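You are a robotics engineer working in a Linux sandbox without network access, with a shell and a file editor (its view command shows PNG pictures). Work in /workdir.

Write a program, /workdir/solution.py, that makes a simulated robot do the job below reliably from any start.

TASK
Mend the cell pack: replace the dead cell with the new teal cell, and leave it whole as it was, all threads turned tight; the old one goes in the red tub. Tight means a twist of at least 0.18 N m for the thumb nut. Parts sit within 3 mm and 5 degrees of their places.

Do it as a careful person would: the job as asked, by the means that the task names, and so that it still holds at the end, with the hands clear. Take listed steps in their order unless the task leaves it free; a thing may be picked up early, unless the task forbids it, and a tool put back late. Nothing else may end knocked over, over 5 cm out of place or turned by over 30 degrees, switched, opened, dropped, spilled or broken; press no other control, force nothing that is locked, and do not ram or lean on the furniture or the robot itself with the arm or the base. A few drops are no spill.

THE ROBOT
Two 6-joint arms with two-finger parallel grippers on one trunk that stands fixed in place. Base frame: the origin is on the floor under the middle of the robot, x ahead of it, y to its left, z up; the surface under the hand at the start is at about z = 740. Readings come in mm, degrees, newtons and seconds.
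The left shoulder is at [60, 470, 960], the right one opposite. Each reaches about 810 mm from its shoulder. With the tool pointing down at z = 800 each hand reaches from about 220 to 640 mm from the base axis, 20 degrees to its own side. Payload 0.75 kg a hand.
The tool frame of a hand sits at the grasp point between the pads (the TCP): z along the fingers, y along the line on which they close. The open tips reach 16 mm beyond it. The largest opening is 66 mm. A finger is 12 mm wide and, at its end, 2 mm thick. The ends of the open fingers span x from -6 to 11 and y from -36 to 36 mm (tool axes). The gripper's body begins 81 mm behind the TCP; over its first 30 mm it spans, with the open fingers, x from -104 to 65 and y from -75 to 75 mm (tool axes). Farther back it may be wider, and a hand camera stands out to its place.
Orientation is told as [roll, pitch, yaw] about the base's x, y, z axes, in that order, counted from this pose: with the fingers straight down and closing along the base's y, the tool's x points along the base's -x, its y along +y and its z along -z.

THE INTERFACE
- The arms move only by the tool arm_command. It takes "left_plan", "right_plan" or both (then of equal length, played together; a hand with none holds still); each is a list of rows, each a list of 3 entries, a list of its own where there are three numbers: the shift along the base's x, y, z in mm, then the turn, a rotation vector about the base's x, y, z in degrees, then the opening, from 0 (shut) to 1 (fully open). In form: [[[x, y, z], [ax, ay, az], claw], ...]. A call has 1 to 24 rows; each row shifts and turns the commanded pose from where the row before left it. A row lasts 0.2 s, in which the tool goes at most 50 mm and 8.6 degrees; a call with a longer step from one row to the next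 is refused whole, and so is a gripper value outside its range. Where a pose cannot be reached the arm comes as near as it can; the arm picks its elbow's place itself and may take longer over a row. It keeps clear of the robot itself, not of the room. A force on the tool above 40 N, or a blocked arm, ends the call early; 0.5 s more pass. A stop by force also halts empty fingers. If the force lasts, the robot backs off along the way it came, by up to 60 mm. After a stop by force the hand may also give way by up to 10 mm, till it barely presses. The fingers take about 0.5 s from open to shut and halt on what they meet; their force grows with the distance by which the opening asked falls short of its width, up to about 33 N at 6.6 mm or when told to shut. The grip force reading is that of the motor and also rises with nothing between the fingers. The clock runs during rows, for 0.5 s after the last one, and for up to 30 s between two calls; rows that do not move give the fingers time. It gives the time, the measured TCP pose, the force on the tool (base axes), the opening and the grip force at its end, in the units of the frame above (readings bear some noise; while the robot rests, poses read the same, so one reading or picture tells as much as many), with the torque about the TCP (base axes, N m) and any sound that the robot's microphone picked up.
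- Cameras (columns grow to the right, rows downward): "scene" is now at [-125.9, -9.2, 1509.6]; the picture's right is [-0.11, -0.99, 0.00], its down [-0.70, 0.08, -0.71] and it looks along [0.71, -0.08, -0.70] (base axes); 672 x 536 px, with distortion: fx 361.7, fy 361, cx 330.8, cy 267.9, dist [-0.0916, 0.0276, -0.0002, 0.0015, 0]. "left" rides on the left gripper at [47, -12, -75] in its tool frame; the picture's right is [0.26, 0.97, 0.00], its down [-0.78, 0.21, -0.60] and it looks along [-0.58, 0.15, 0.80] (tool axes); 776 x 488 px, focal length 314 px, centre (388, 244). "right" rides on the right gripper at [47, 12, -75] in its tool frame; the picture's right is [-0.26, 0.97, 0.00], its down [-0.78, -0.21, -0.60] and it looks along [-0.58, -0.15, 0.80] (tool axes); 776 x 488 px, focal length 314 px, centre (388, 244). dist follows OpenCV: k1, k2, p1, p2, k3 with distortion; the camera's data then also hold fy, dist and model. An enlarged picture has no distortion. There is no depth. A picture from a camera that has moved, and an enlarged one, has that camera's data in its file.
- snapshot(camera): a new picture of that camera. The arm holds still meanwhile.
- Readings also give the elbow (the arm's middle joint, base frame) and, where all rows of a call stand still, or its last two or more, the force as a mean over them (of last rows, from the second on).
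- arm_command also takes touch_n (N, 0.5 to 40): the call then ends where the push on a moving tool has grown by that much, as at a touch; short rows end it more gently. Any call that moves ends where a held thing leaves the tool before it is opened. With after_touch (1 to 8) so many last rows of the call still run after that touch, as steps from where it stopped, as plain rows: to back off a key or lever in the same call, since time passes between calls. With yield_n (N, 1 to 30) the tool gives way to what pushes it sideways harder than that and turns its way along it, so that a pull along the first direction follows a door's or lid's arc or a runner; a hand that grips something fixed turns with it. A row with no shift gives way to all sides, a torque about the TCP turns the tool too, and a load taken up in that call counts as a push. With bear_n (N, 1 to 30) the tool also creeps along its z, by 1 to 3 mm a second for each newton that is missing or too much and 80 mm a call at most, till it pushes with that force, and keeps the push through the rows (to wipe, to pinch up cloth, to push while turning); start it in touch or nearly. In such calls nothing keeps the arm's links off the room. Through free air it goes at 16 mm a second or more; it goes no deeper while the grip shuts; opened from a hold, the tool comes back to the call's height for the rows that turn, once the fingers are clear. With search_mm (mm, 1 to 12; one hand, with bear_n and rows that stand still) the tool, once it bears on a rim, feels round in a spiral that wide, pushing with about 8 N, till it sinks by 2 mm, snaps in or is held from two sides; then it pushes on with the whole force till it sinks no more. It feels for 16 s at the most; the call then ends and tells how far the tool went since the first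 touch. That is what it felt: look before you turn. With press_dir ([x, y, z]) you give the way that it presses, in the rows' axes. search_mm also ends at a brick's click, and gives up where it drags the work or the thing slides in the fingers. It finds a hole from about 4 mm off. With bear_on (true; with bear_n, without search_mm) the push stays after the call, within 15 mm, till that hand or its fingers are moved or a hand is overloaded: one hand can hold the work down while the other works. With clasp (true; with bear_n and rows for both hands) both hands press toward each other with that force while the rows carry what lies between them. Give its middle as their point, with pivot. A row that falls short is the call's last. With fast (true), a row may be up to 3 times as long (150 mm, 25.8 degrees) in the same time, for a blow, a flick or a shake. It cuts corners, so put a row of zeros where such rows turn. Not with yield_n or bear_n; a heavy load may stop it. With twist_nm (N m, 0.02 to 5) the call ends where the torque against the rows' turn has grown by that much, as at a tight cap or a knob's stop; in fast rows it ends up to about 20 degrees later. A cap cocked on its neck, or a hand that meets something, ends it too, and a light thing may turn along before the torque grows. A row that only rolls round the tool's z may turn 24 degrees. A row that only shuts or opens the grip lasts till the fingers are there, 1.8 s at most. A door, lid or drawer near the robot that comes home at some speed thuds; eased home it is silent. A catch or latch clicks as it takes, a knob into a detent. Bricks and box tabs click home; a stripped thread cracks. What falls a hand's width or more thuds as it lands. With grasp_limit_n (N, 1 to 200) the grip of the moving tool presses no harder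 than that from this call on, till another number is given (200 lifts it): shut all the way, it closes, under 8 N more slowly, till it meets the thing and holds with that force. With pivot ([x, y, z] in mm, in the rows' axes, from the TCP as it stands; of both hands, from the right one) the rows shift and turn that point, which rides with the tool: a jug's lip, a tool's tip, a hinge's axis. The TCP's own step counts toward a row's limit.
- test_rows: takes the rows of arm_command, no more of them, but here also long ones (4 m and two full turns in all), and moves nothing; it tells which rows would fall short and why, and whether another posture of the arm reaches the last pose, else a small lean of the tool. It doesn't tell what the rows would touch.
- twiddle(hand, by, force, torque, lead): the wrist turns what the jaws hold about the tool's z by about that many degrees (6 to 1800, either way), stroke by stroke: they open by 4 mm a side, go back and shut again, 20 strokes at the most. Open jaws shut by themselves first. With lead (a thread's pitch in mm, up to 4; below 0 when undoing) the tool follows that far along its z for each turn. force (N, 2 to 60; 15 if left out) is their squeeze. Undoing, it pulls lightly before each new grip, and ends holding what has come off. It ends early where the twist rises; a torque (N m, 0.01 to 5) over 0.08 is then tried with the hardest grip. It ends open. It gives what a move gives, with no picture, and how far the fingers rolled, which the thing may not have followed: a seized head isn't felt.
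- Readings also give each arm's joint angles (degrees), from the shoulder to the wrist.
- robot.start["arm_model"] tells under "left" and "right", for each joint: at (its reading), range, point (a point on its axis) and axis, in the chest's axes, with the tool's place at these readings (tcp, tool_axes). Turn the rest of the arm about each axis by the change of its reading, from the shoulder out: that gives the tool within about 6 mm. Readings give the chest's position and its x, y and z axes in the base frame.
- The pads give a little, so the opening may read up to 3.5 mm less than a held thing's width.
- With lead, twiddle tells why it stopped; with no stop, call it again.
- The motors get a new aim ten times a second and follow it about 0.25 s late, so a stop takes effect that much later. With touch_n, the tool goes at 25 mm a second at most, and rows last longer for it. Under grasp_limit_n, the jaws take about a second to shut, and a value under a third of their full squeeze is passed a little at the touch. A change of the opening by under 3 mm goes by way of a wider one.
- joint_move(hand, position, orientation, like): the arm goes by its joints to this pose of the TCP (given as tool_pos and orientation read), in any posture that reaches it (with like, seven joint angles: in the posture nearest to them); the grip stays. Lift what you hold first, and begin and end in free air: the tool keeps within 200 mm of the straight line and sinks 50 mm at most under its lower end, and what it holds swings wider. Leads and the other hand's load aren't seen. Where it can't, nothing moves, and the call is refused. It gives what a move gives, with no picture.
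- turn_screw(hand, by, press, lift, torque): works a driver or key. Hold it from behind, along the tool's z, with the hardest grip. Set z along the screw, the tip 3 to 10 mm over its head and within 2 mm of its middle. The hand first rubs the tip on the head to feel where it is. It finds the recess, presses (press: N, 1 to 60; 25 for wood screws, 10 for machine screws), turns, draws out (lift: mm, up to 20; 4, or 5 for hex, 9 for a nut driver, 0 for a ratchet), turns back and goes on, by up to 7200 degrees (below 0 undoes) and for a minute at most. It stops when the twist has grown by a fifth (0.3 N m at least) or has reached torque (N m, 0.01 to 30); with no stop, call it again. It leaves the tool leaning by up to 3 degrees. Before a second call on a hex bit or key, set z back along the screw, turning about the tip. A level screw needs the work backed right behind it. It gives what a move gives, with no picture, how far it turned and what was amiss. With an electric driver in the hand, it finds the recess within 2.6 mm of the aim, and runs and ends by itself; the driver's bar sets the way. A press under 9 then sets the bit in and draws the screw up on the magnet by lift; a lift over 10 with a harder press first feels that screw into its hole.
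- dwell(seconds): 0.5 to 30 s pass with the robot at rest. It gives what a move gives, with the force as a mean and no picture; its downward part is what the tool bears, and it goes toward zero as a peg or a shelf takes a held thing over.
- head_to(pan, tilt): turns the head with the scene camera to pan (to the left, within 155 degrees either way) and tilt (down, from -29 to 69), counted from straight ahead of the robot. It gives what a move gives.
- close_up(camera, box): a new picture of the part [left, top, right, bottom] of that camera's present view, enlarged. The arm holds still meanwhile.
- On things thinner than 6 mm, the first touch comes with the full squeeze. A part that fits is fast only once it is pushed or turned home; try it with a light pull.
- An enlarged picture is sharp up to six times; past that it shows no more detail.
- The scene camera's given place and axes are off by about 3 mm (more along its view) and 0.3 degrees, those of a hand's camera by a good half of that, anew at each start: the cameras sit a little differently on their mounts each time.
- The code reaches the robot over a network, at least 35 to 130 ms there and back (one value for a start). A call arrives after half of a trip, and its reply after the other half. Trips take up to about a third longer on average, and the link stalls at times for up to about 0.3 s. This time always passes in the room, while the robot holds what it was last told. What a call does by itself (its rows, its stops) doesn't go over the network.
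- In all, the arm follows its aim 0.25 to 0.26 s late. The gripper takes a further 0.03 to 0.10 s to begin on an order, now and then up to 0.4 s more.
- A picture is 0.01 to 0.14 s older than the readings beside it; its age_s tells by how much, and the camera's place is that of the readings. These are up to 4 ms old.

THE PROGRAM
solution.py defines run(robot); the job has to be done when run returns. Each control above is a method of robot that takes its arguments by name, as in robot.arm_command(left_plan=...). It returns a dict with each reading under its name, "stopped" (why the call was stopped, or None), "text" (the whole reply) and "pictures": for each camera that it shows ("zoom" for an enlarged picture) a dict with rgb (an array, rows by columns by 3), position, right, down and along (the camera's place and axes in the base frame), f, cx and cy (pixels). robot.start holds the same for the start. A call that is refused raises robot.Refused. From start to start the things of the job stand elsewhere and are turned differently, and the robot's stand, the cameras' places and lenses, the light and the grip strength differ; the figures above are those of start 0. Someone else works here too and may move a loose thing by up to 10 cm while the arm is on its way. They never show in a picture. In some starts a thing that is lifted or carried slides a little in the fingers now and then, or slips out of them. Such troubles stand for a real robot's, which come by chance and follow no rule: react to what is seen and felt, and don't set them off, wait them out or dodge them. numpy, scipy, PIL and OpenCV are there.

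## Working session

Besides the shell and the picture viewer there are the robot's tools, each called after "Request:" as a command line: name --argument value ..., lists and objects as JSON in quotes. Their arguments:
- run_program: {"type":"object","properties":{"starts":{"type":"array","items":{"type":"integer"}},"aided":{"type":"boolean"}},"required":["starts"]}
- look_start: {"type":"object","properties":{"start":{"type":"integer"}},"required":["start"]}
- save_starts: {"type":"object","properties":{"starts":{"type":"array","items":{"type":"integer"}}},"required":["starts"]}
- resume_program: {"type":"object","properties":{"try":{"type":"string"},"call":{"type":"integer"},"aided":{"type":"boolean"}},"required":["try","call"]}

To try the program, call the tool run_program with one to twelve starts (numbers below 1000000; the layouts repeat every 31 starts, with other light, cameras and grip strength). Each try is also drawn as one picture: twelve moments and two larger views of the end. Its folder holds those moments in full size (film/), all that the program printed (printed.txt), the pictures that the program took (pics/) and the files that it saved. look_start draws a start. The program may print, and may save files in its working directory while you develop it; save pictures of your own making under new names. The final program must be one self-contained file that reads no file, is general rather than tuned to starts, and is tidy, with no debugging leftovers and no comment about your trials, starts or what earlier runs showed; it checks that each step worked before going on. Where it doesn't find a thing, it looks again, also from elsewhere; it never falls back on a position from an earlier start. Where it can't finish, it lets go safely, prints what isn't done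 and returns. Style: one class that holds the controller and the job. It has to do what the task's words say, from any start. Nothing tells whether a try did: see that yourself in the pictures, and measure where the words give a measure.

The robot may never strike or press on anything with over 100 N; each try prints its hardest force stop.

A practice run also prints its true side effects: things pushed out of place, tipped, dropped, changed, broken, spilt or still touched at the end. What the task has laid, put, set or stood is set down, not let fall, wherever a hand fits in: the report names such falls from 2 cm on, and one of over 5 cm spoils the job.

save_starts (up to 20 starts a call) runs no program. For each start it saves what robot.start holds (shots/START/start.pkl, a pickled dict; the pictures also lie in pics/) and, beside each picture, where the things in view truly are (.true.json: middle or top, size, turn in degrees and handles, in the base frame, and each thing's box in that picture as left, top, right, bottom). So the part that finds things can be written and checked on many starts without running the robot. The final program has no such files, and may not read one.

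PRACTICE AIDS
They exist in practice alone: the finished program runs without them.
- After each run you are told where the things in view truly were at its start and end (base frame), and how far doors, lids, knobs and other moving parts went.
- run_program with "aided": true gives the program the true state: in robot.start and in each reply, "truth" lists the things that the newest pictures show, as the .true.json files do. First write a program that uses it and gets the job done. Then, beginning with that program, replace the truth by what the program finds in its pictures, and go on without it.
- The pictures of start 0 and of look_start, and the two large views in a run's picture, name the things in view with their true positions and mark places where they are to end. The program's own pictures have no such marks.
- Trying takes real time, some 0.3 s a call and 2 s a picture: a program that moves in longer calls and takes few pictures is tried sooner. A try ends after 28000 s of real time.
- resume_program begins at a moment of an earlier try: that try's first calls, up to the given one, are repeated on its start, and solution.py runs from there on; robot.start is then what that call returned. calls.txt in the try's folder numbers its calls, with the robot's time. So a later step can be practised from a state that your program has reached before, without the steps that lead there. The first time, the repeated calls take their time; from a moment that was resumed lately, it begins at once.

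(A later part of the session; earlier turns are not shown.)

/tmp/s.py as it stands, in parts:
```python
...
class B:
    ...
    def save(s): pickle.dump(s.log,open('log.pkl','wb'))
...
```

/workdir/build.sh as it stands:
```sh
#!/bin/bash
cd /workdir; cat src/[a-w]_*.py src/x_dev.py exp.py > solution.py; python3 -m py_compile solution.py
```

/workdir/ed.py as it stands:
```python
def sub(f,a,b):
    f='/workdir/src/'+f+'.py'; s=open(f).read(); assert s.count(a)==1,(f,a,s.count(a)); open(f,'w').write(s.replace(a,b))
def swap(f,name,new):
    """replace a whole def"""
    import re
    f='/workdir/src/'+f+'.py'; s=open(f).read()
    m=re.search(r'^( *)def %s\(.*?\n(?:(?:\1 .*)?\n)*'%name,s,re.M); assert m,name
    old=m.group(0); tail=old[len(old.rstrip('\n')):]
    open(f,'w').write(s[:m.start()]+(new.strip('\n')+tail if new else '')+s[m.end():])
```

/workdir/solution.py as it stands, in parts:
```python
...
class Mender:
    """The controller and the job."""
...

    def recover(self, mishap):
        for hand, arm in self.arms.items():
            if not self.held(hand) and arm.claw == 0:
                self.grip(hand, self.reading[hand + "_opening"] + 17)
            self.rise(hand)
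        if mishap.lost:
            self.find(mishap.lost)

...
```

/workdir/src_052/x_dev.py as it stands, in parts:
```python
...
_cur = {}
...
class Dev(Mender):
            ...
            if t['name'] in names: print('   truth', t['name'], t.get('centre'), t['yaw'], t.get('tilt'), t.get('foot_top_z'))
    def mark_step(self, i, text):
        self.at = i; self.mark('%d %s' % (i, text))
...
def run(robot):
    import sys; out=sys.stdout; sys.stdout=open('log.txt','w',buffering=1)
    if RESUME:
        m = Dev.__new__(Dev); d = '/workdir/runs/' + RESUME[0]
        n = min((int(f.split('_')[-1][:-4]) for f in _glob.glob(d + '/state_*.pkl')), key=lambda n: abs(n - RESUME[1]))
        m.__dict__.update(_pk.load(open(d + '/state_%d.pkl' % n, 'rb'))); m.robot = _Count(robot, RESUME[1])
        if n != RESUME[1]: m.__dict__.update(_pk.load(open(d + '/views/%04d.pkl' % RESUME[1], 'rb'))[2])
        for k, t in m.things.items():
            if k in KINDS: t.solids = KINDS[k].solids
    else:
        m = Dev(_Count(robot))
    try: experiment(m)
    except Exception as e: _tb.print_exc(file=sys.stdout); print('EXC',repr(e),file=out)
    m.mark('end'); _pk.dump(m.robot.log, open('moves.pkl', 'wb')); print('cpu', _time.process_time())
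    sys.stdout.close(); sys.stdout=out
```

View /workdir/runs/052_start1010/film.png

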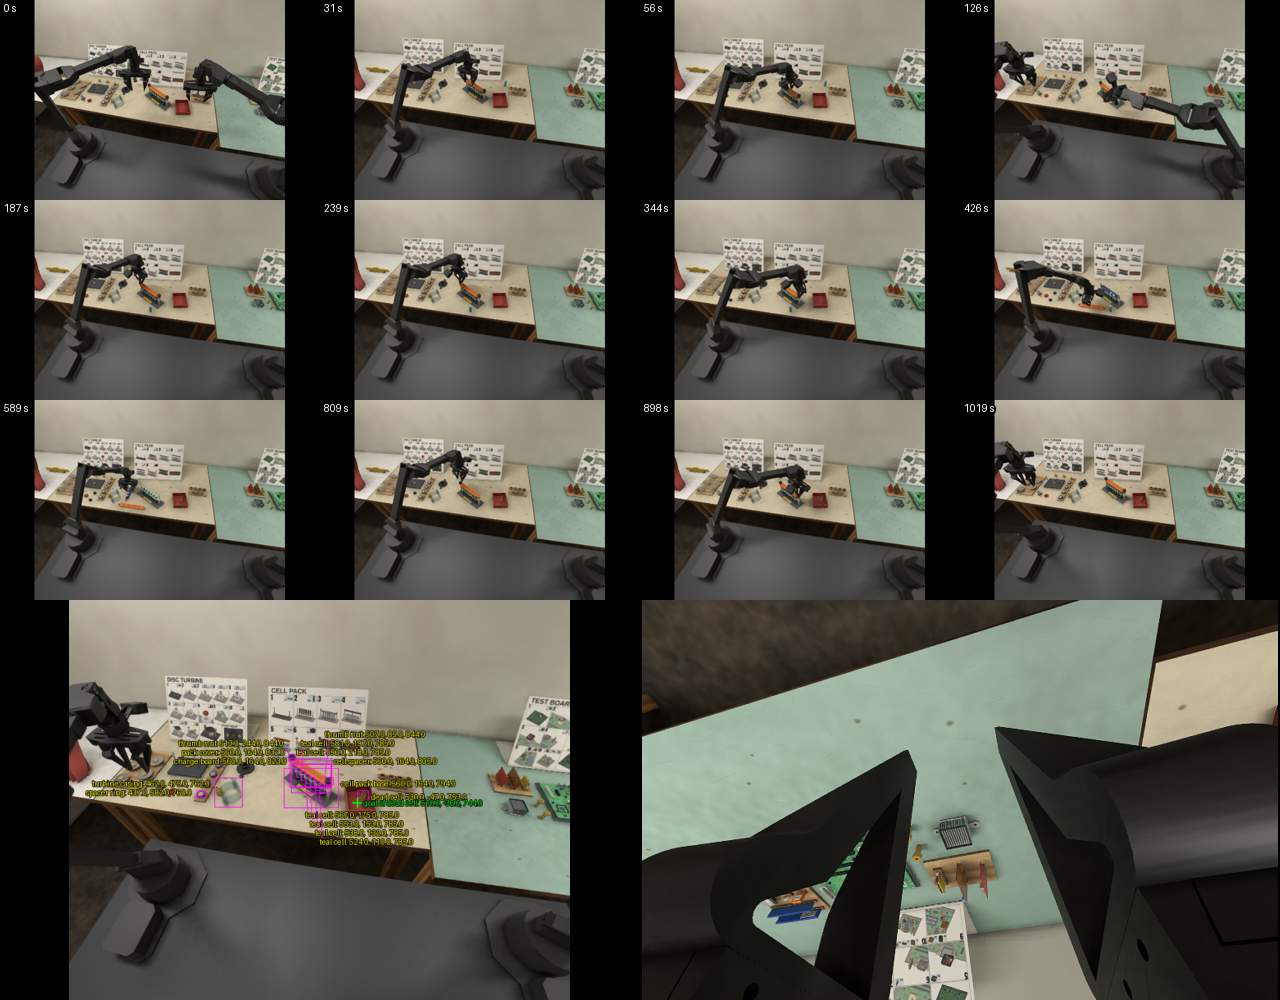

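Request:
run_program --starts '[1013,1014,1015,1016,1017,1018,1019,1020,1021,1022,1023,1024]'

```text
start 1013: the program ran to its end; ended at 972 s after 456 calls; force stops 0; side effects: none; picture: runs/053_start1013/film.png
truly, at the start (base frame, mm): cell pack base middle [377.0, 39.0, 794.0], turned -76.0 degrees; teal cell middle [361.0, 102.0, 785.0], turned -76.0 degrees; teal cell middle [367.0, 77.0, 785.0], turned -76.0 degrees; teal cell middle [373.0, 52.0, 785.0], turned -76.0 degrees; teal cell middle [548.0, -15.0, 772.0], turned -95.0 degrees; teal cell middle [386.0, 1.0, 785.0], turned -76.0 degrees; teal cell middle [392.0, -24.0, 785.0], turned -76.0 degrees; cell spacer middle [377.0, 39.0, 805.0], turned -76.0 degrees; charge board middle [376.0, 39.0, 823.0], turned -76.0 degrees; pack cover middle [377.0, 39.0, 832.0], turned -76.0 degrees; thumb nut middle [353.0, 132.0, 844.0], turned -76.0 degrees; thumb nut middle [400.0, -54.0, 844.0], turned -76.0 degrees; dead cell middle [380.0, 26.0, 785.0], turned -76.0 degrees; red tub top [382.0, -228.0, 744.0], turned -90.0 degrees; reject tub middle [382.0, -228.0, 757.0], turned -90.0 degrees; turbine casing middle [362.0, 425.0, 762.0], turned 180.0 degrees
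truly, at the end (base frame, mm): cell pack base middle [378.0, 42.0, 794.0], turned -76.0 degrees; teal cell middle [362.0, 105.0, 785.0], turned -76.0 degrees; teal cell middle [369.0, 80.0, 785.0], turned -76.0 degrees; teal cell middle [375.0, 55.0, 785.0], turned -76.0 degrees; teal cell middle [382.0, 30.0, 785.0], turned -48.0 degrees; teal cell middle [388.0, 4.0, 785.0], turned -75.0 degrees; teal cell middle [395.0, -21.0, 785.0], turned -76.0 degrees; cell spacer middle [379.0, 42.0, 805.0], turned -76.0 degrees; charge board middle [377.0, 43.0, 823.0], turned -75.0 degrees; pack cover middle [378.0, 42.0, 832.0], turned -75.0 degrees; thumb nut middle [354.0, 135.0, 844.0], turned -92.0 degrees; thumb nut middle [402.0, -51.0, 844.0], turned -49.0 degrees; dead cell middle [383.0, -228.0, 753.0], turned -154.0 degrees; red tub top [382.0, -228.0, 744.0], turned -90.0 degrees; spacer ring middle [337.0, 532.0, 760.0], turned -90.0 degrees; spacer ring middle [395.0, 532.0, 760.0], turned -90.0 degrees
The pack is mended.

start 1014: the program ran to its end; ended at 945 s after 430 calls; force stops 0; side effects: none; picture: runs/053_start1014/film.png
truly, at the start (base frame, mm): cell pack base middle [535.0, 234.0, 794.0], turned -128.0 degrees; teal cell middle [575.0, 285.0, 785.0], turned -128.0 degrees; teal cell middle [559.0, 265.0, 785.0], turned -128.0 degrees; teal cell middle [630.0, -13.0, 781.0], turned 113.0 degrees; teal cell middle [511.0, 203.0, 785.0], turned -128.0 degrees; teal cell middle [495.0, 182.0, 785.0], turned -128.0 degrees; cell spacer middle [535.0, 234.0, 805.0], turned -128.0 degrees; charge board middle [534.0, 234.0, 823.0], turned -128.0 degrees; pack cover middle [535.0, 234.0, 832.0], turned -128.0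 degrees; thumb nut middle [594.0, 310.0, 844.0], turned -128.0 degrees; thumb nut middle [476.0, 158.0, 844.0], turned -128.0 degrees; dead cell middle [527.0, 223.0, 785.0], turned -128.0 degrees; red tub top [482.0, -78.0, 744.0], turned -90.0 degrees; reject tub middle [482.0, -78.0, 757.0], turned -90.0 degrees; turbine casing middle [462.0, 575.0, 762.0], turned 180.0 degrees
truly, at the end (base frame, mm): cell pack base middle [537.0, 236.0, 794.0], turned -128.0 degrees; teal cell middle [545.0, 246.0, 785.0], turned -128.0 degrees; teal cell middle [529.0, 225.0, 785.0], turned -30.0 degrees; teal cell middle [513.0, 205.0, 785.0], turned -128.0 degrees; teal cell middle [497.0, 185.0, 785.0], turned -128.0 degrees; cell spacer middle [537.0, 236.0, 805.0], turned -129.0 degrees; charge board middle [537.0, 236.0, 823.0], turned -129.0 degrees; pack cover middle [537.0, 236.0, 832.0], turned -129.0 degrees; thumb nut middle [597.0, 311.0, 844.0], turned 113.0 degrees; thumb nut middle [477.0, 160.0, 844.0], turned 122.0 degrees; dead cell middle [495.0, -94.0, 753.0], turned -164.0 degrees; red tub top [482.0, -78.0, 744.0], turned -90.0 degrees; turbine casing middle [462.0, 575.0, 762.0], turned 180.0 degrees; spacer ring middle [437.0, 682.0, 760.0], turned -90.0 degrees; spacer ring middle [495.0, 682.0, 760.0], turned -90.0 degrees; spacer ring middle [553.0, 682.0, 760.0], turned -90.0 degrees
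The pack is mended.

start 1015: the program ran to its end; ended at 912 s after 420 calls; force stops 0; side effects: none; picture: runs/053_start1015/film.png
truly, at the start (base frame, mm): cell pack base middle [549.0, 292.0, 794.0], turned -109.0 degrees; teal cell middle [569.0, 354.0, 785.0], turned -109.0 degrees; teal cell middle [561.0, 329.0, 785.0], turned -109.0 degrees; teal cell middle [553.0, 304.0, 785.0], turned -109.0 degrees; teal cell middle [428.0, 112.0, 772.0], turned -78.0 degrees; teal cell middle [536.0, 255.0, 785.0], turned -109.0 degrees; teal cell middle [528.0, 230.0, 785.0], turned -109.0 degrees; cell spacer middle [549.0, 292.0, 805.0], turned -109.0 degrees; charge board middle [548.0, 292.0, 823.0], turned -109.0 degrees; pack cover middle [549.0, 292.0, 832.0], turned -109.0 degrees; thumb nut middle [579.0, 383.0, 844.0], turned -109.0 degrees; thumb nut middle [518.0, 201.0, 844.0], turned -109.0 degrees; dead cell middle [544.0, 280.0, 785.0], turned -109.0 degrees; red tub top [406.0, -34.0, 744.0], turned 62.0 degrees; reject tub middle [406.0, -34.0, 757.0], turned 62.0 degrees; cell holder middle [537.0, -78.0, 750.0], turned -90.0 degrees
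truly, at the end (base frame, mm): cell pack base middle [549.0, 296.0, 794.0], turned -108.0 degrees; teal cell middle [569.0, 358.0, 785.0], turned -108.0 degrees; teal cell middle [561.0, 333.0, 785.0], turned -108.0 degrees; teal cell middle [553.0, 309.0, 785.0], turned -108.0 degrees; teal cell middle [545.0, 284.0, 785.0], turned -150.0 degrees; teal cell middle [537.0, 260.0, 785.0], turned -108.0 degrees; teal cell middle [529.0, 235.0, 785.0], turned -108.0 degrees; cell spacer middle [549.0, 297.0, 805.0], turned -108.0 degrees; charge board middle [549.0, 297.0, 823.0], turned -108.0 degrees; pack cover middle [549.0, 297.0, 832.0], turned -108.0 degrees; thumb nut middle [578.0, 388.0, 844.0], turned 137.0 degrees; thumb nut middle [519.0, 205.0, 844.0], turned 164.0 degrees; dead cell middle [419.0, -39.0, 753.0], turned 70.0 degrees; red tub top [406.0, -34.0, 744.0], turned 62.0 degrees; turbine casing middle [362.0, 575.0, 762.0], turned -180.0 degrees; spacer ring middle [337.0, 682.0, 760.0], turned -90.0 degrees
The pack is mended.

start 1016: the program ran to its end; ended at 1029 s after 499 calls; force stops 0; side effects: none; picture: runs/053_start1016/film.png
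truly, at the start (base frame, mm): cell pack base middle [557.0, 221.0, 794.0], turned -52.0 degrees; teal cell middle [517.0, 272.0, 785.0], turned -52.0 degrees; teal cell middle [533.0, 251.0, 785.0], turned -52.0 degrees; teal cell middle [549.0, 231.0, 785.0], turned -52.0 degrees; teal cell middle [516.0, -143.0, 772.0], turned -173.0 degrees; teal cell middle [581.0, 190.0, 785.0], turned -52.0 degrees; teal cell middle [597.0, 169.0, 785.0], turned -52.0 degrees; cell spacer middle [557.0, 221.0, 805.0], turned -52.0 degrees; charge board middle [557.0, 220.0, 823.0], turned -52.0 degrees; pack cover middle [557.0, 221.0, 832.0], turned -52.0 degrees; thumb nut middle [498.0, 296.0, 844.0], turned -52.0 degrees; thumb nut middle [616.0, 145.0, 844.0], turned -52.0 degrees; dead cell middle [565.0, 210.0, 785.0], turned -52.0 degrees; red tub top [432.0, -78.0, 744.0], turned -90.0 degrees; reject tub middle [432.0, -78.0, 757.0], turned -90.0 degrees; turbine casing middle [412.0, 575.0, 762.0], turned 180.0 degrees
truly, at the end (base frame, mm): cell pack base middle [557.0, 220.0, 794.0], turned -52.0 degrees; teal cell middle [517.0, 271.0, 785.0], turned -52.0 degrees; teal cell middle [533.0, 251.0, 785.0], turned -52.0 degrees; teal cell middle [549.0, 230.0, 785.0], turned -52.0 degrees; teal cell middle [565.0, 209.0, 785.0], turned 165.0 degrees; teal cell middle [581.0, 189.0, 785.0], turned -52.0 degrees; teal cell middle [597.0, 169.0, 785.0], turned -52.0 degrees; cell spacer middle [557.0, 219.0, 805.0], turned -52.0 degrees; charge board middle [557.0, 219.0, 823.0], turned -52.0 degrees; pack cover middle [556.0, 220.0, 832.0], turned -52.0 degrees; thumb nut middle [498.0, 296.0, 844.0], turned -77.0 degrees; thumb nut middle [616.0, 144.0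, 844.0], turned -104.0 degrees; dead cell middle [434.0, -96.0, 753.0], turned -5.0 degrees; red tub top [432.0, -78.0, 744.0], turned -90.0 degrees; turbine casing middle [412.0, 575.0, 762.0], turned 180.0 degrees; spacer ring middle [387.0, 682.0, 760.0], turned -90.0 degrees
The pack is mended.

start 1017: the program ran to its end; ended at 1008 s after 466 calls; force stops 0; side effects: none; picture: runs/053_start1017/film.png
truly, at the start (base frame, mm): cell pack base middle [393.0, 129.0, 794.0], turned -122.0 degrees; teal cell middle [427.0, 184.0, 785.0], turned -122.0 degrees; teal cell middle [413.0, 162.0, 785.0], turned -122.0 degrees; teal cell middle [400.0, 140.0, 785.0], turned -122.0 degrees; teal cell middle [573.0, 160.0, 772.0], turned -98.0 degrees; teal cell middle [372.0, 96.0, 785.0], turned -122.0 degrees; teal cell middle [358.0, 74.0, 785.0], turned -122.0 degrees; cell spacer middle [393.0, 129.0, 805.0], turned -122.0 degrees; charge board middle [392.0, 129.0, 823.0], turned -122.0 degrees; pack cover middle [393.0, 129.0, 832.0], turned -122.0 degrees; thumb nut middle [443.0, 211.0, 844.0], turned -122.0 degrees; thumb nut middle [342.0, 48.0, 844.0], turned -122.0 degrees; dead cell middle [386.0, 118.0, 785.0], turned -122.0 degrees; red tub top [382.0, -128.0, 744.0], turned -90.0 degrees; reject tub middle [382.0, -128.0, 757.0], turned -90.0 degrees; cell holder middle [537.0, -128.0, 750.0], turned -90.0 degrees
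truly, at the end (base frame, mm): cell pack base middle [393.0, 130.0, 794.0], turned -122.0 degrees; teal cell middle [428.0, 185.0, 785.0], turned -123.0 degrees; teal cell middle [414.0, 163.0, 785.0], turned -122.0 degrees; teal cell middle [400.0, 141.0, 785.0], turned -123.0 degrees; teal cell middle [387.0, 120.0, 785.0], turned 99.0 degrees; teal cell middle [372.0, 98.0, 785.0], turned -122.0 degrees; teal cell middle [358.0, 76.0, 785.0], turned -122.0 degrees; cell spacer middle [394.0, 131.0, 805.0], turned -122.0 degrees; charge board middle [393.0, 131.0, 823.0], turned -122.0 degrees; pack cover middle [393.0, 131.0, 832.0], turned -122.0 degrees; thumb nut middle [445.0, 211.0, 844.0], turned 127.0 degrees; thumb nut middle [342.0, 49.0, 844.0], turned 133.0 degrees; dead cell middle [386.0, -152.0, 753.0], turned -2.0 degrees; red tub top [382.0, -128.0, 744.0], turned -90.0 degrees; turbine casing middle [362.0, 525.0, 762.0], turned 180.0 degrees; spacer ring middle [337.0, 632.0, 760.0], turned -90.0 degrees
The pack is mended.

start 1018: the program ran to its end; ended at 895 s after 423 calls; force stops 0; side effects: none; picture: runs/053_start1018/film.png
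truly, at the start (base frame, mm): cell pack base middle [432.0, 250.0, 794.0], turned -116.0 degrees; teal cell middle [461.0, 308.0, 785.0], turned -116.0 degrees; teal cell middle [449.0, 285.0, 785.0], turned -116.0 degrees; teal cell middle [438.0, 262.0, 785.0], turned -116.0 degrees; teal cell middle [584.0, 134.0, 772.0], turned 77.0 degrees; teal cell middle [415.0, 215.0, 785.0], turned -116.0 degrees; teal cell middle [403.0, 192.0, 785.0], turned -116.0 degrees; cell spacer middle [432.0, 250.0, 805.0], turned -116.0 degrees; charge board middle [431.0, 250.0, 823.0], turned -116.0 degrees; pack cover middle [432.0, 250.0, 832.0], turned -116.0 degrees; thumb nut middle [475.0, 336.0, 844.0], turned -116.0 degrees; thumb nut middle [389.0, 164.0, 844.0], turned -116.0 degrees; dead cell middle [426.0, 238.0, 785.0], turned -116.0 degrees; red tub top [382.0, -28.0, 744.0], turned -90.0 degrees; reject tub middle [382.0, -28.0, 757.0], turned -90.0 degrees; cell holder middle [537.0, -28.0, 750.0], turned -90.0 degrees
truly, at the end (base frame, mm): cell pack base middle [433.0, 251.0, 794.0], turned -117.0 degrees; teal cell middle [451.0, 285.0, 785.0], turned -117.0 degrees; teal cell middle [439.0, 262.0, 785.0], turned -117.0 degrees; teal cell middle [427.0, 239.0, 785.0], turned 117.0 degrees; teal cell middle [416.0, 216.0, 785.0], turned -117.0 degrees; teal cell middle [404.0, 193.0, 785.0], turned -117.0 degrees; cell spacer middle [433.0, 250.0, 805.0], turned -117.0 degrees; charge board middle [433.0, 251.0, 823.0], turned -117.0 degrees; pack cover middle [433.0, 251.0, 832.0], turned -117.0 degrees; thumb nut middle [477.0, 336.0, 844.0], turned 140.0 degrees; thumb nut middle [390.0, 165.0, 844.0], turned 161.0 degrees; dead cell middle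 [393.0, -55.0, 753.0], turned 72.0 degrees; red tub top [382.0, -28.0, 744.0], turned -90.0 degrees; turbine casing middle [362.0, 625.0, 762.0], turned -180.0 degrees; spacer ring middle [337.0, 732.0, 760.0], turned -90.0 degrees; spacer ring middle [395.0, 732.0, 760.0], turned -90.0 degrees
The pack is mended.

start 1019: the program ran to its end; ended at 957 s after 464 calls; force stops 0; side effects: none; picture: runs/053_start1019/film.png
truly, at the start (base frame, mm): cell pack base middle [526.0, 135.0, 794.0], turned -70.0 degrees; teal cell middle [504.0, 197.0, 785.0], turned -70.0 degrees; teal cell middle [513.0, 172.0, 785.0], turned -70.0 degrees; teal cell middle [522.0, 148.0, 785.0], turned -70.0 degrees; teal cell middle [543.0, -62.0, 772.0], turned -11.0 degrees; teal cell middle [539.0, 99.0, 785.0], turned -70.0 degrees; teal cell middle [548.0, 74.0, 785.0], turned -70.0 degrees; cell spacer middle [526.0, 135.0, 805.0], turned -70.0 degrees; charge board middle [526.0, 135.0, 823.0], turned -70.0 degrees; pack cover middle [526.0, 135.0, 832.0], turned -70.0 degrees; thumb nut middle [494.0, 226.0, 844.0], turned -70.0 degrees; thumb nut middle [559.0, 45.0, 844.0], turned -70.0 degrees; dead cell middle [530.0, 123.0, 785.0], turned -70.0 degrees; red tub top [394.0, -130.0, 744.0], turned 96.0 degrees; reject tub middle [394.0, -130.0, 757.0], turned 96.0 degrees; turbine casing middle [362.0, 425.0, 762.0], turned 180.0 degrees
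truly, at the end (base frame, mm): cell pack base middle [526.0, 137.0, 794.0], turned -70.0 degrees; teal cell middle [504.0, 198.0, 785.0], turned -70.0 degrees; teal cell middle [513.0, 174.0, 785.0], turned -70.0 degrees; teal cell middle [522.0, 149.0, 785.0], turned -70.0 degrees; teal cell middle [532.0, 125.0, 785.0], turned -76.0 degrees; teal cell middle [540.0, 101.0, 785.0], turned -70.0 degrees; teal cell middle [549.0, 76.0, 785.0], turned -70.0 degrees; cell spacer middle [527.0, 137.0, 805.0], turned -70.0 degrees; charge board middle [527.0, 137.0, 823.0], turned -70.0 degrees; pack cover middle [527.0, 137.0, 832.0], turned -70.0 degrees; thumb nut middle [493.0, 227.0, 844.0], turned 123.0 degrees; thumb nut middle [560.0, 47.0, 844.0], turned -11.0 degrees; dead cell middle [397.0, -151.0, 753.0], turned -170.0 degrees; red tub top [394.0, -130.0, 744.0], turned 96.0 degrees; spacer ring middle [337.0, 532.0, 760.0], turned -90.0 degrees; spacer ring middle [395.0, 532.0, 760.0], turned -90.0 degrees
The pack is mended.

start 1020: the program ran to its end; ended at 997 s after 471 calls; force stops 0; side effects: none; picture: runs/053_start1020/film.png
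truly, at the start (base frame, mm): cell pack base middle [399.0, 251.0, 794.0], turned -134.0 degrees; teal cell middle [445.0, 297.0, 785.0], turned -134.0 degrees; teal cell middle [427.0, 279.0, 785.0], turned -134.0 degrees; teal cell middle [408.0, 260.0, 785.0], turned -134.0 degrees; teal cell middle [568.0, 155.0, 772.0], turned -103.0 degrees; teal cell middle [372.0, 223.0, 785.0], turned -134.0 degrees; teal cell middle [354.0, 204.0, 785.0], turned -134.0 degrees; cell spacer middle [399.0, 251.0, 805.0], turned -134.0 degrees; charge board middle [399.0, 251.0, 823.0], turned -134.0 degrees; pack cover middle [399.0, 251.0, 832.0], turned -134.0 degrees; thumb nut middle [467.0, 319.0, 844.0], turned -134.0 degrees; thumb nut middle [332.0, 182.0, 844.0], turned -134.0 degrees; dead cell middle [390.0, 241.0, 785.0], turned -134.0 degrees; red tub top [382.0, -78.0, 744.0], turned -90.0 degrees; reject tub middle [382.0, -78.0, 757.0], turned -90.0 degrees; cell holder middle [537.0, -78.0, 750.0], turned -90.0 degrees
truly, at the end (base frame, mm): cell pack base middle [400.0, 252.0, 794.0], turned -135.0 degrees; teal cell middle [445.0, 298.0, 785.0], turned -135.0 degrees; teal cell middle [427.0, 280.0, 785.0], turned -135.0 degrees; teal cell middle [409.0, 262.0, 785.0], turned -135.0 degrees; teal cell middle [391.0, 244.0, 785.0], turned 27.0 degrees; teal cell middle [372.0, 225.0, 785.0], turned -135.0 degrees; teal cell middle [354.0, 207.0, 785.0], turned -135.0 degrees; cell spacer middle [399.0, 253.0, 805.0], turned -135.0 degrees; charge board middle [399.0, 253.0, 823.0], turned -135.0 degrees; pack cover middle [400.0, 252.0, 832.0], turned -135.0 degrees; thumb nut middle [467.0, 321.0, 844.0], turned 117.0 degrees; thumb nut middle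 [332.0, 184.0, 844.0], turned 112.0 degrees; dead cell middle [397.0, -106.0, 753.0], turned -111.0 degrees; red tub top [382.0, -78.0, 744.0], turned -90.0 degrees; turbine casing middle [362.0, 575.0, 762.0], turned -180.0 degrees; spacer ring middle [337.0, 682.0, 760.0], turned -90.0 degrees
the board has slipped from the fingers; trying again
the jaws have missed the board; trying again
The pack is mended.

start 1021: the program ran to its end; ended at 1001 s after 459 calls; force stops 0; side effects: none; picture: runs/053_start1021/film.png
truly, at the start (base frame, mm): cell pack base middle [421.0, 50.0, 794.0], turned -57.0 degrees; teal cell middle [386.0, 104.0, 785.0], turned -57.0 degrees; teal cell middle [400.0, 83.0, 785.0], turned -57.0 degrees; teal cell middle [414.0, 61.0, 785.0], turned -57.0 degrees; teal cell middle [531.0, -105.0, 772.0], turned 59.0 degrees; teal cell middle [442.0, 17.0, 785.0], turned -57.0 degrees; teal cell middle [456.0, -5.0, 785.0], turned -57.0 degrees; cell spacer middle [421.0, 50.0, 805.0], turned -57.0 degrees; charge board middle [421.0, 49.0, 823.0], turned -57.0 degrees; pack cover middle [421.0, 50.0, 832.0], turned -57.0 degrees; thumb nut middle [369.0, 130.0, 844.0], turned -57.0 degrees; thumb nut middle [473.0, -31.0, 844.0], turned -57.0 degrees; dead cell middle [428.0, 39.0, 785.0], turned -57.0 degrees; red tub top [382.0, -228.0, 744.0], turned -90.0 degrees; reject tub middle [382.0, -228.0, 757.0], turned -90.0 degrees; turbine casing middle [362.0, 425.0, 762.0], turned 180.0 degrees
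truly, at the end (base frame, mm): cell pack base middle [424.0, 51.0, 794.0], turned -57.0 degrees; teal cell middle [389.0, 106.0, 785.0], turned -57.0 degrees; teal cell middle [403.0, 84.0, 785.0], turned -57.0 degrees; teal cell middle [417.0, 62.0, 785.0], turned -57.0 degrees; teal cell middle [431.0, 41.0, 785.0], turned 152.0 degrees; teal cell middle [446.0, 19.0, 785.0], turned -57.0 degrees; teal cell middle [460.0, -4.0, 785.0], turned -57.0 degrees; cell spacer middle [425.0, 51.0, 805.0], turned -57.0 degrees; charge board middle [423.0, 51.0, 823.0], turned -57.0 degrees; pack cover middle [424.0, 52.0, 832.0], turned -57.0 degrees; thumb nut middle [371.0, 132.0, 844.0], turned -144.0 degrees; thumb nut middle [476.0, -29.0, 844.0], turned -118.0 degrees; dead cell middle [387.0, -225.0, 753.0], turned 34.0 degrees; red tub top [382.0, -228.0, 744.0], turned -90.0 degrees; spacer ring middle [337.0, 532.0, 760.0], turned -90.0 degrees; spacer ring middle [395.0, 532.0, 760.0], turned -90.0 degrees
the left hand cannot reach its goal; trying again
The pack is mended.

start 1022: the program ran to its end; ended at 881 s after 424 calls; force stops 0; side effects: none; picture: runs/053_start1022/film.png
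truly, at the start (base frame, mm): cell pack base middle [510.0, 278.0, 794.0], turned -150.0 degrees; teal cell middle [566.0, 310.0, 785.0], turned -150.0 degrees; teal cell middle [544.0, 297.0, 785.0], turned -150.0 degrees; teal cell middle [521.0, 284.0, 785.0], turned -150.0 degrees; teal cell middle [525.0, 146.0, 772.0], turned -39.0 degrees; cell spacer middle [510.0, 278.0, 805.0], turned -150.0 degrees; charge board middle [510.0, 278.0, 823.0], turned -150.0 degrees; pack cover middle [510.0, 278.0, 832.0], turned -150.0 degrees; thumb nut middle [593.0, 326.0, 844.0], turned -150.0 degrees; thumb nut middle [427.0, 230.0, 844.0], turned -150.0 degrees; dead cell middle [499.0, 271.0, 785.0], turned -150.0 degrees; red tub top [382.0, -28.0, 744.0], turned -90.0 degrees; reject tub middle [382.0, -28.0, 757.0], turned -90.0 degrees; cell holder middle [537.0, -28.0, 750.0], turned -90.0 degrees; turbine casing middle [362.0, 625.0, 762.0], turned 180.0 degrees
truly, at the end (base frame, mm): cell pack base middle [511.0, 275.0, 794.0], turned -149.0 degrees; teal cell middle [567.0, 308.0, 785.0], turned -149.0 degrees; teal cell middle [545.0, 295.0, 785.0], turned -149.0 degrees; teal cell middle [522.0, 282.0, 785.0], turned -149.0 degrees; teal cell middle [500.0, 268.0, 785.0], turned 26.0 degrees; teal cell middle [478.0, 255.0, 785.0], turned -149.0 degrees; teal cell middle [455.0, 242.0, 785.0], turned -149.0 degrees; cell spacer middle [511.0, 275.0, 805.0], turned -149.0 degrees; charge board middle [512.0, 275.0, 823.0], turned -150.0 degrees; pack cover middle [512.0, 275.0, 832.0], turned -150.0 degrees; thumb nut middle [594.0, 324.0, 844.0], turned -96.0 degrees; thumb nut middle [429.0, 226.0, 844.0], turned 63.0 degrees; dead cell middle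 [397.0, -48.0, 753.0], turned -107.0 degrees; red tub top [382.0, -28.0, 744.0], turned -90.0 degrees; turbine casing middle [362.0, 625.0, 762.0], turned 180.0 degrees; spacer ring middle [337.0, 732.0, 760.0], turned -90.0 degrees
The pack is mended.

start 1023: the program ran to its end; ended at 1039 s after 485 calls; force stops 0; side effects: none; picture: runs/053_start1023/film.png
truly, at the start (base frame, mm): cell pack base middle [522.0, 136.0, 794.0], turned -93.0 degrees; teal cell middle [526.0, 201.0, 785.0], turned -93.0 degrees; teal cell middle [524.0, 175.0, 785.0], turned -93.0 degrees; teal cell middle [523.0, 149.0, 785.0], turned -93.0 degrees; teal cell middle [671.0, -154.0, 772.0], turned 57.0 degrees; teal cell middle [519.0, 97.0, 785.0], turned -93.0 degrees; teal cell middle [518.0, 71.0, 785.0], turned -93.0 degrees; cell spacer middle [522.0, 136.0, 805.0], turned -93.0 degrees; charge board middle [521.0, 136.0, 823.0], turned -93.0 degrees; pack cover middle [522.0, 136.0, 832.0], turned -93.0 degrees; thumb nut middle [528.0, 232.0, 844.0], turned -93.0 degrees; thumb nut middle [516.0, 40.0, 844.0], turned -93.0 degrees; dead cell middle [521.0, 123.0, 785.0], turned -93.0 degrees; red tub top [531.0, -73.0, 744.0], turned -9.0 degrees; reject tub middle [531.0, -73.0, 757.0], turned -9.0 degrees; turbine casing middle [412.0, 425.0, 762.0], turned -180.0 degrees
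truly, at the end (base frame, mm): cell pack base middle [522.0, 137.0, 794.0], turned -93.0 degrees; teal cell middle [525.0, 201.0, 785.0], turned -93.0 degrees; teal cell middle [524.0, 175.0, 785.0], turned -93.0 degrees; teal cell middle [522.0, 149.0, 785.0], turned -93.0 degrees; teal cell middle [521.0, 124.0, 785.0], turned 38.0 degrees; teal cell middle [520.0, 98.0, 785.0], turned -93.0 degrees; teal cell middle [518.0, 72.0, 785.0], turned -93.0 degrees; cell spacer middle [521.0, 137.0, 805.0], turned -93.0 degrees; charge board middle [521.0, 137.0, 823.0], turned -93.0 degrees; pack cover middle [522.0, 136.0, 832.0], turned -93.0 degrees; thumb nut middle [527.0, 232.0, 844.0], turned -178.0 degrees; thumb nut middle [516.0, 41.0, 844.0], turned 116.0 degrees; dead cell middle [543.0, -91.0, 753.0], turned -130.0 degrees; red tub top [531.0, -73.0, 744.0], turned -9.0 degrees; spacer ring middle [387.0, 532.0, 760.0], turned -90.0 degrees; spacer ring middle [445.0, 532.0, 760.0], turned -90.0 degrees
The pack is mended.

start 1024: the program ran to its end; ended at 1030 s after 517 calls; force stops 0; side effects: none; picture: runs/053_start1024/film.png
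truly, at the start (base frame, mm): cell pack base middle [591.0, 226.0, 794.0], turned -75.0 degrees; teal cell middle [574.0, 289.0, 785.0], turned -75.0 degrees; teal cell middle [580.0, 264.0, 785.0], turned -75.0 degrees; teal cell middle [587.0, 239.0, 785.0], turned -75.0 degrees; teal cell middle [515.0, -68.0, 772.0], turned -140.0 degrees; teal cell middle [601.0, 188.0, 785.0], turned -75.0 degrees; teal cell middle [608.0, 163.0, 785.0], turned -75.0 degrees; cell spacer middle [591.0, 226.0, 805.0], turned -75.0 degrees; charge board middle [590.0, 226.0, 823.0], turned -75.0 degrees; pack cover middle [591.0, 226.0, 832.0], turned -75.0 degrees; thumb nut middle [565.0, 319.0, 844.0], turned -75.0 degrees; thumb nut middle [616.0, 134.0, 844.0], turned -75.0 degrees; dead cell middle [594.0, 214.0, 785.0], turned -75.0 degrees; red tub top [432.0, -28.0, 744.0], turned -90.0 degrees; reject tub middle [432.0, -28.0, 757.0], turned -90.0 degrees; cell holder middle [587.0, -28.0, 750.0], turned -90.0 degrees
truly, at the end (base frame, mm): cell pack base middle [593.0, 228.0, 794.0], turned -74.0 degrees; teal cell middle [575.0, 290.0, 785.0], turned -74.0 degrees; teal cell middle [583.0, 265.0, 785.0], turned -74.0 degrees; teal cell middle [590.0, 240.0, 785.0], turned -74.0 degrees; teal cell middle [597.0, 215.0, 785.0], turned -120.0 degrees; teal cell middle [604.0, 190.0, 785.0], turned -74.0 degrees; teal cell middle [611.0, 165.0, 785.0], turned -74.0 degrees; cell spacer middle [594.0, 227.0, 805.0], turned -74.0 degrees; charge board middle [593.0, 227.0, 823.0], turned -74.0 degrees; pack cover middle [593.0, 228.0, 832.0], turned -74.0 degrees; thumb nut middle [567.0, 320.0, 844.0], turned -149.0 degrees; thumb nut middle [620.0, 136.0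, 844.0], turned -141.0 degrees; dead cell middle [431.0, -46.0, 753.0], turned 178.0 degrees; red tub top [432.0, -28.0, 744.0], turned -90.0 degrees; turbine casing middle [412.0, 625.0, 762.0], turned -180.0 degrees; spacer ring middle [387.0, 732.0, 760.0], turned -90.0 degrees
the cover is not where it was; trying again
The pack is mended.
```

```bash
cd /workdir && ls runs/053_start1013/film | tail -4; ls runs/053_start1013/pics | tail -4; python3 - <<'E'
import glob
from PIL import Image, ImageDraw
W,H=420,335
im=Image.new('RGB',(W*4,H*3))
for i,n in enumerate(range(1013,1025)):
    f=sorted(glob.glob('runs/053_start%d/film/*'%n)); f=[x for x in f if x.endswith(('.png','.jpg'))][-1]
    a=Image.open(f).convert('RGB').resize((W,H)); ImageDraw.Draw(a).text((4,4),str(n),fill=(255,255,0)); im.paste(a,(i%4*W,i//4*H))
im.save('/tmp/a.png')
E
```

```text
08_579s.png
09_764s.png
10_855s.png
11_972s.png
501_left.json
501_left.png
505_left.json
505_left.png
```

View /tmp/a.png

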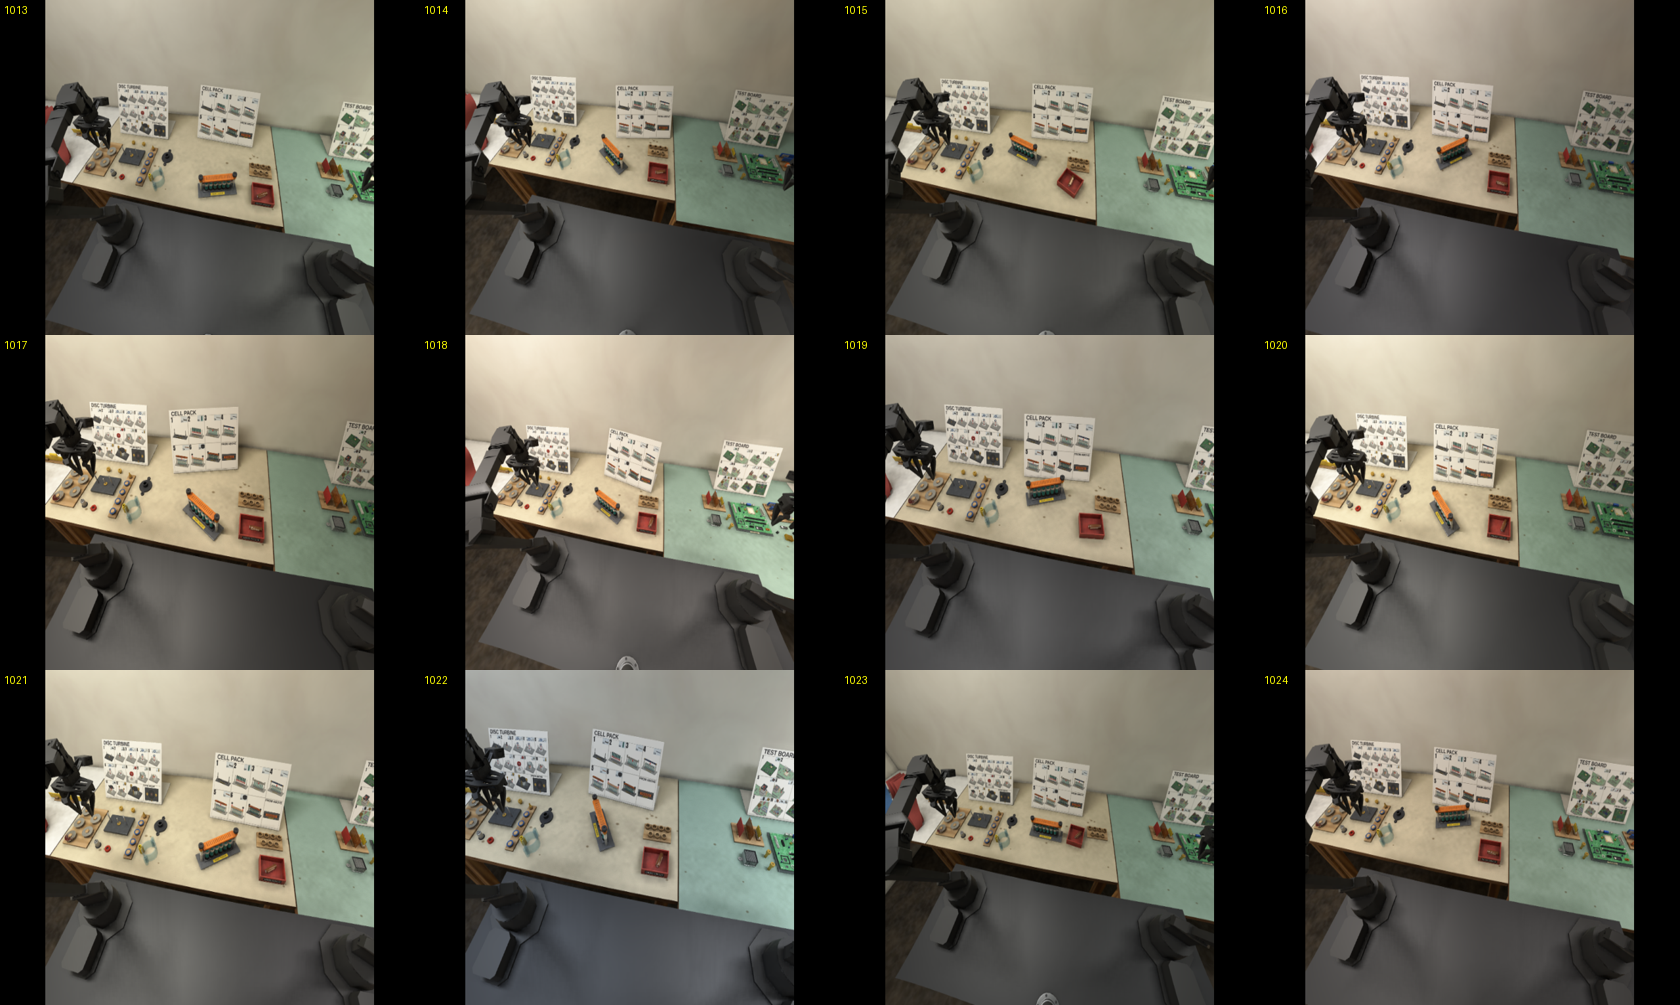

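```bash
cd /workdir && cp solution.py final_052.py && cat lq && python3 - <<'E'
from ed import *
sub('x_dev','''    def mark_step(self, i, text):''','''    def recover(self, mishap):
        w = '>'.join(f.name for f in _tb.extract_tb(mishap.__traceback__) if f.name not in ('g', 'persist'))
        import sys; print('  ! AT', self.robot.n, w); print(self.robot.n, mishap, w, file=_cur['out'])
        return Mender.recover(self, mishap)
    def mark_step(self, i, text):''')
sub('x_dev','''out=sys.stdout; sys.stdout''','''out=_cur['out']=sys.stdout; sys.stdout''')
E
./build.sh; ls *.py | tr '\n' ' '
```

```text
#!/bin/bash
# condensed log: repeated fits of one call on one line
./lg $1 | awk '$1=="fit"{ if($2==c){ if(n==0)printf " |"; n++; for(i=5;i<=NF;i++) if($i ~ /^[01]\.[0-9][0-9]$/){printf " %s/%s", $(i-1), $i; break}; next} c=$2; n=0} {printf "\n%s", $0} END{print ""}' | grep -v "^ settle"
ba.py e1.py e10.py e11.py e12.py e13.py e14.py e15.py e16.py e2.py e3.py e4.py e5.py e6.py e7.py e8.py e9.py ed.py exp.py exp0.py exp1.py exp_curve.py exp_drop.py exp_found.py exp_loop.py exp_tight.py final_052.py kin0.py lib0.py lib1.py mock.py mont.py off.py plot.py solution.py summ.py summ2.py t1.py t10.py t11.py t12.py t13.py t14.py t15.py t2.py t20.py t21.py t22.py t23.py t24.py t25.py t26.py t27.py t28.py t29.py t3.py t30.py t31.py t32.py t33.py t34.py t35.py t36.py t37.py t38.py t39.py t4.py t40.py t41.py t42.py t5.py t6.py t7.py t8.py t9.py vis0.py 
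```

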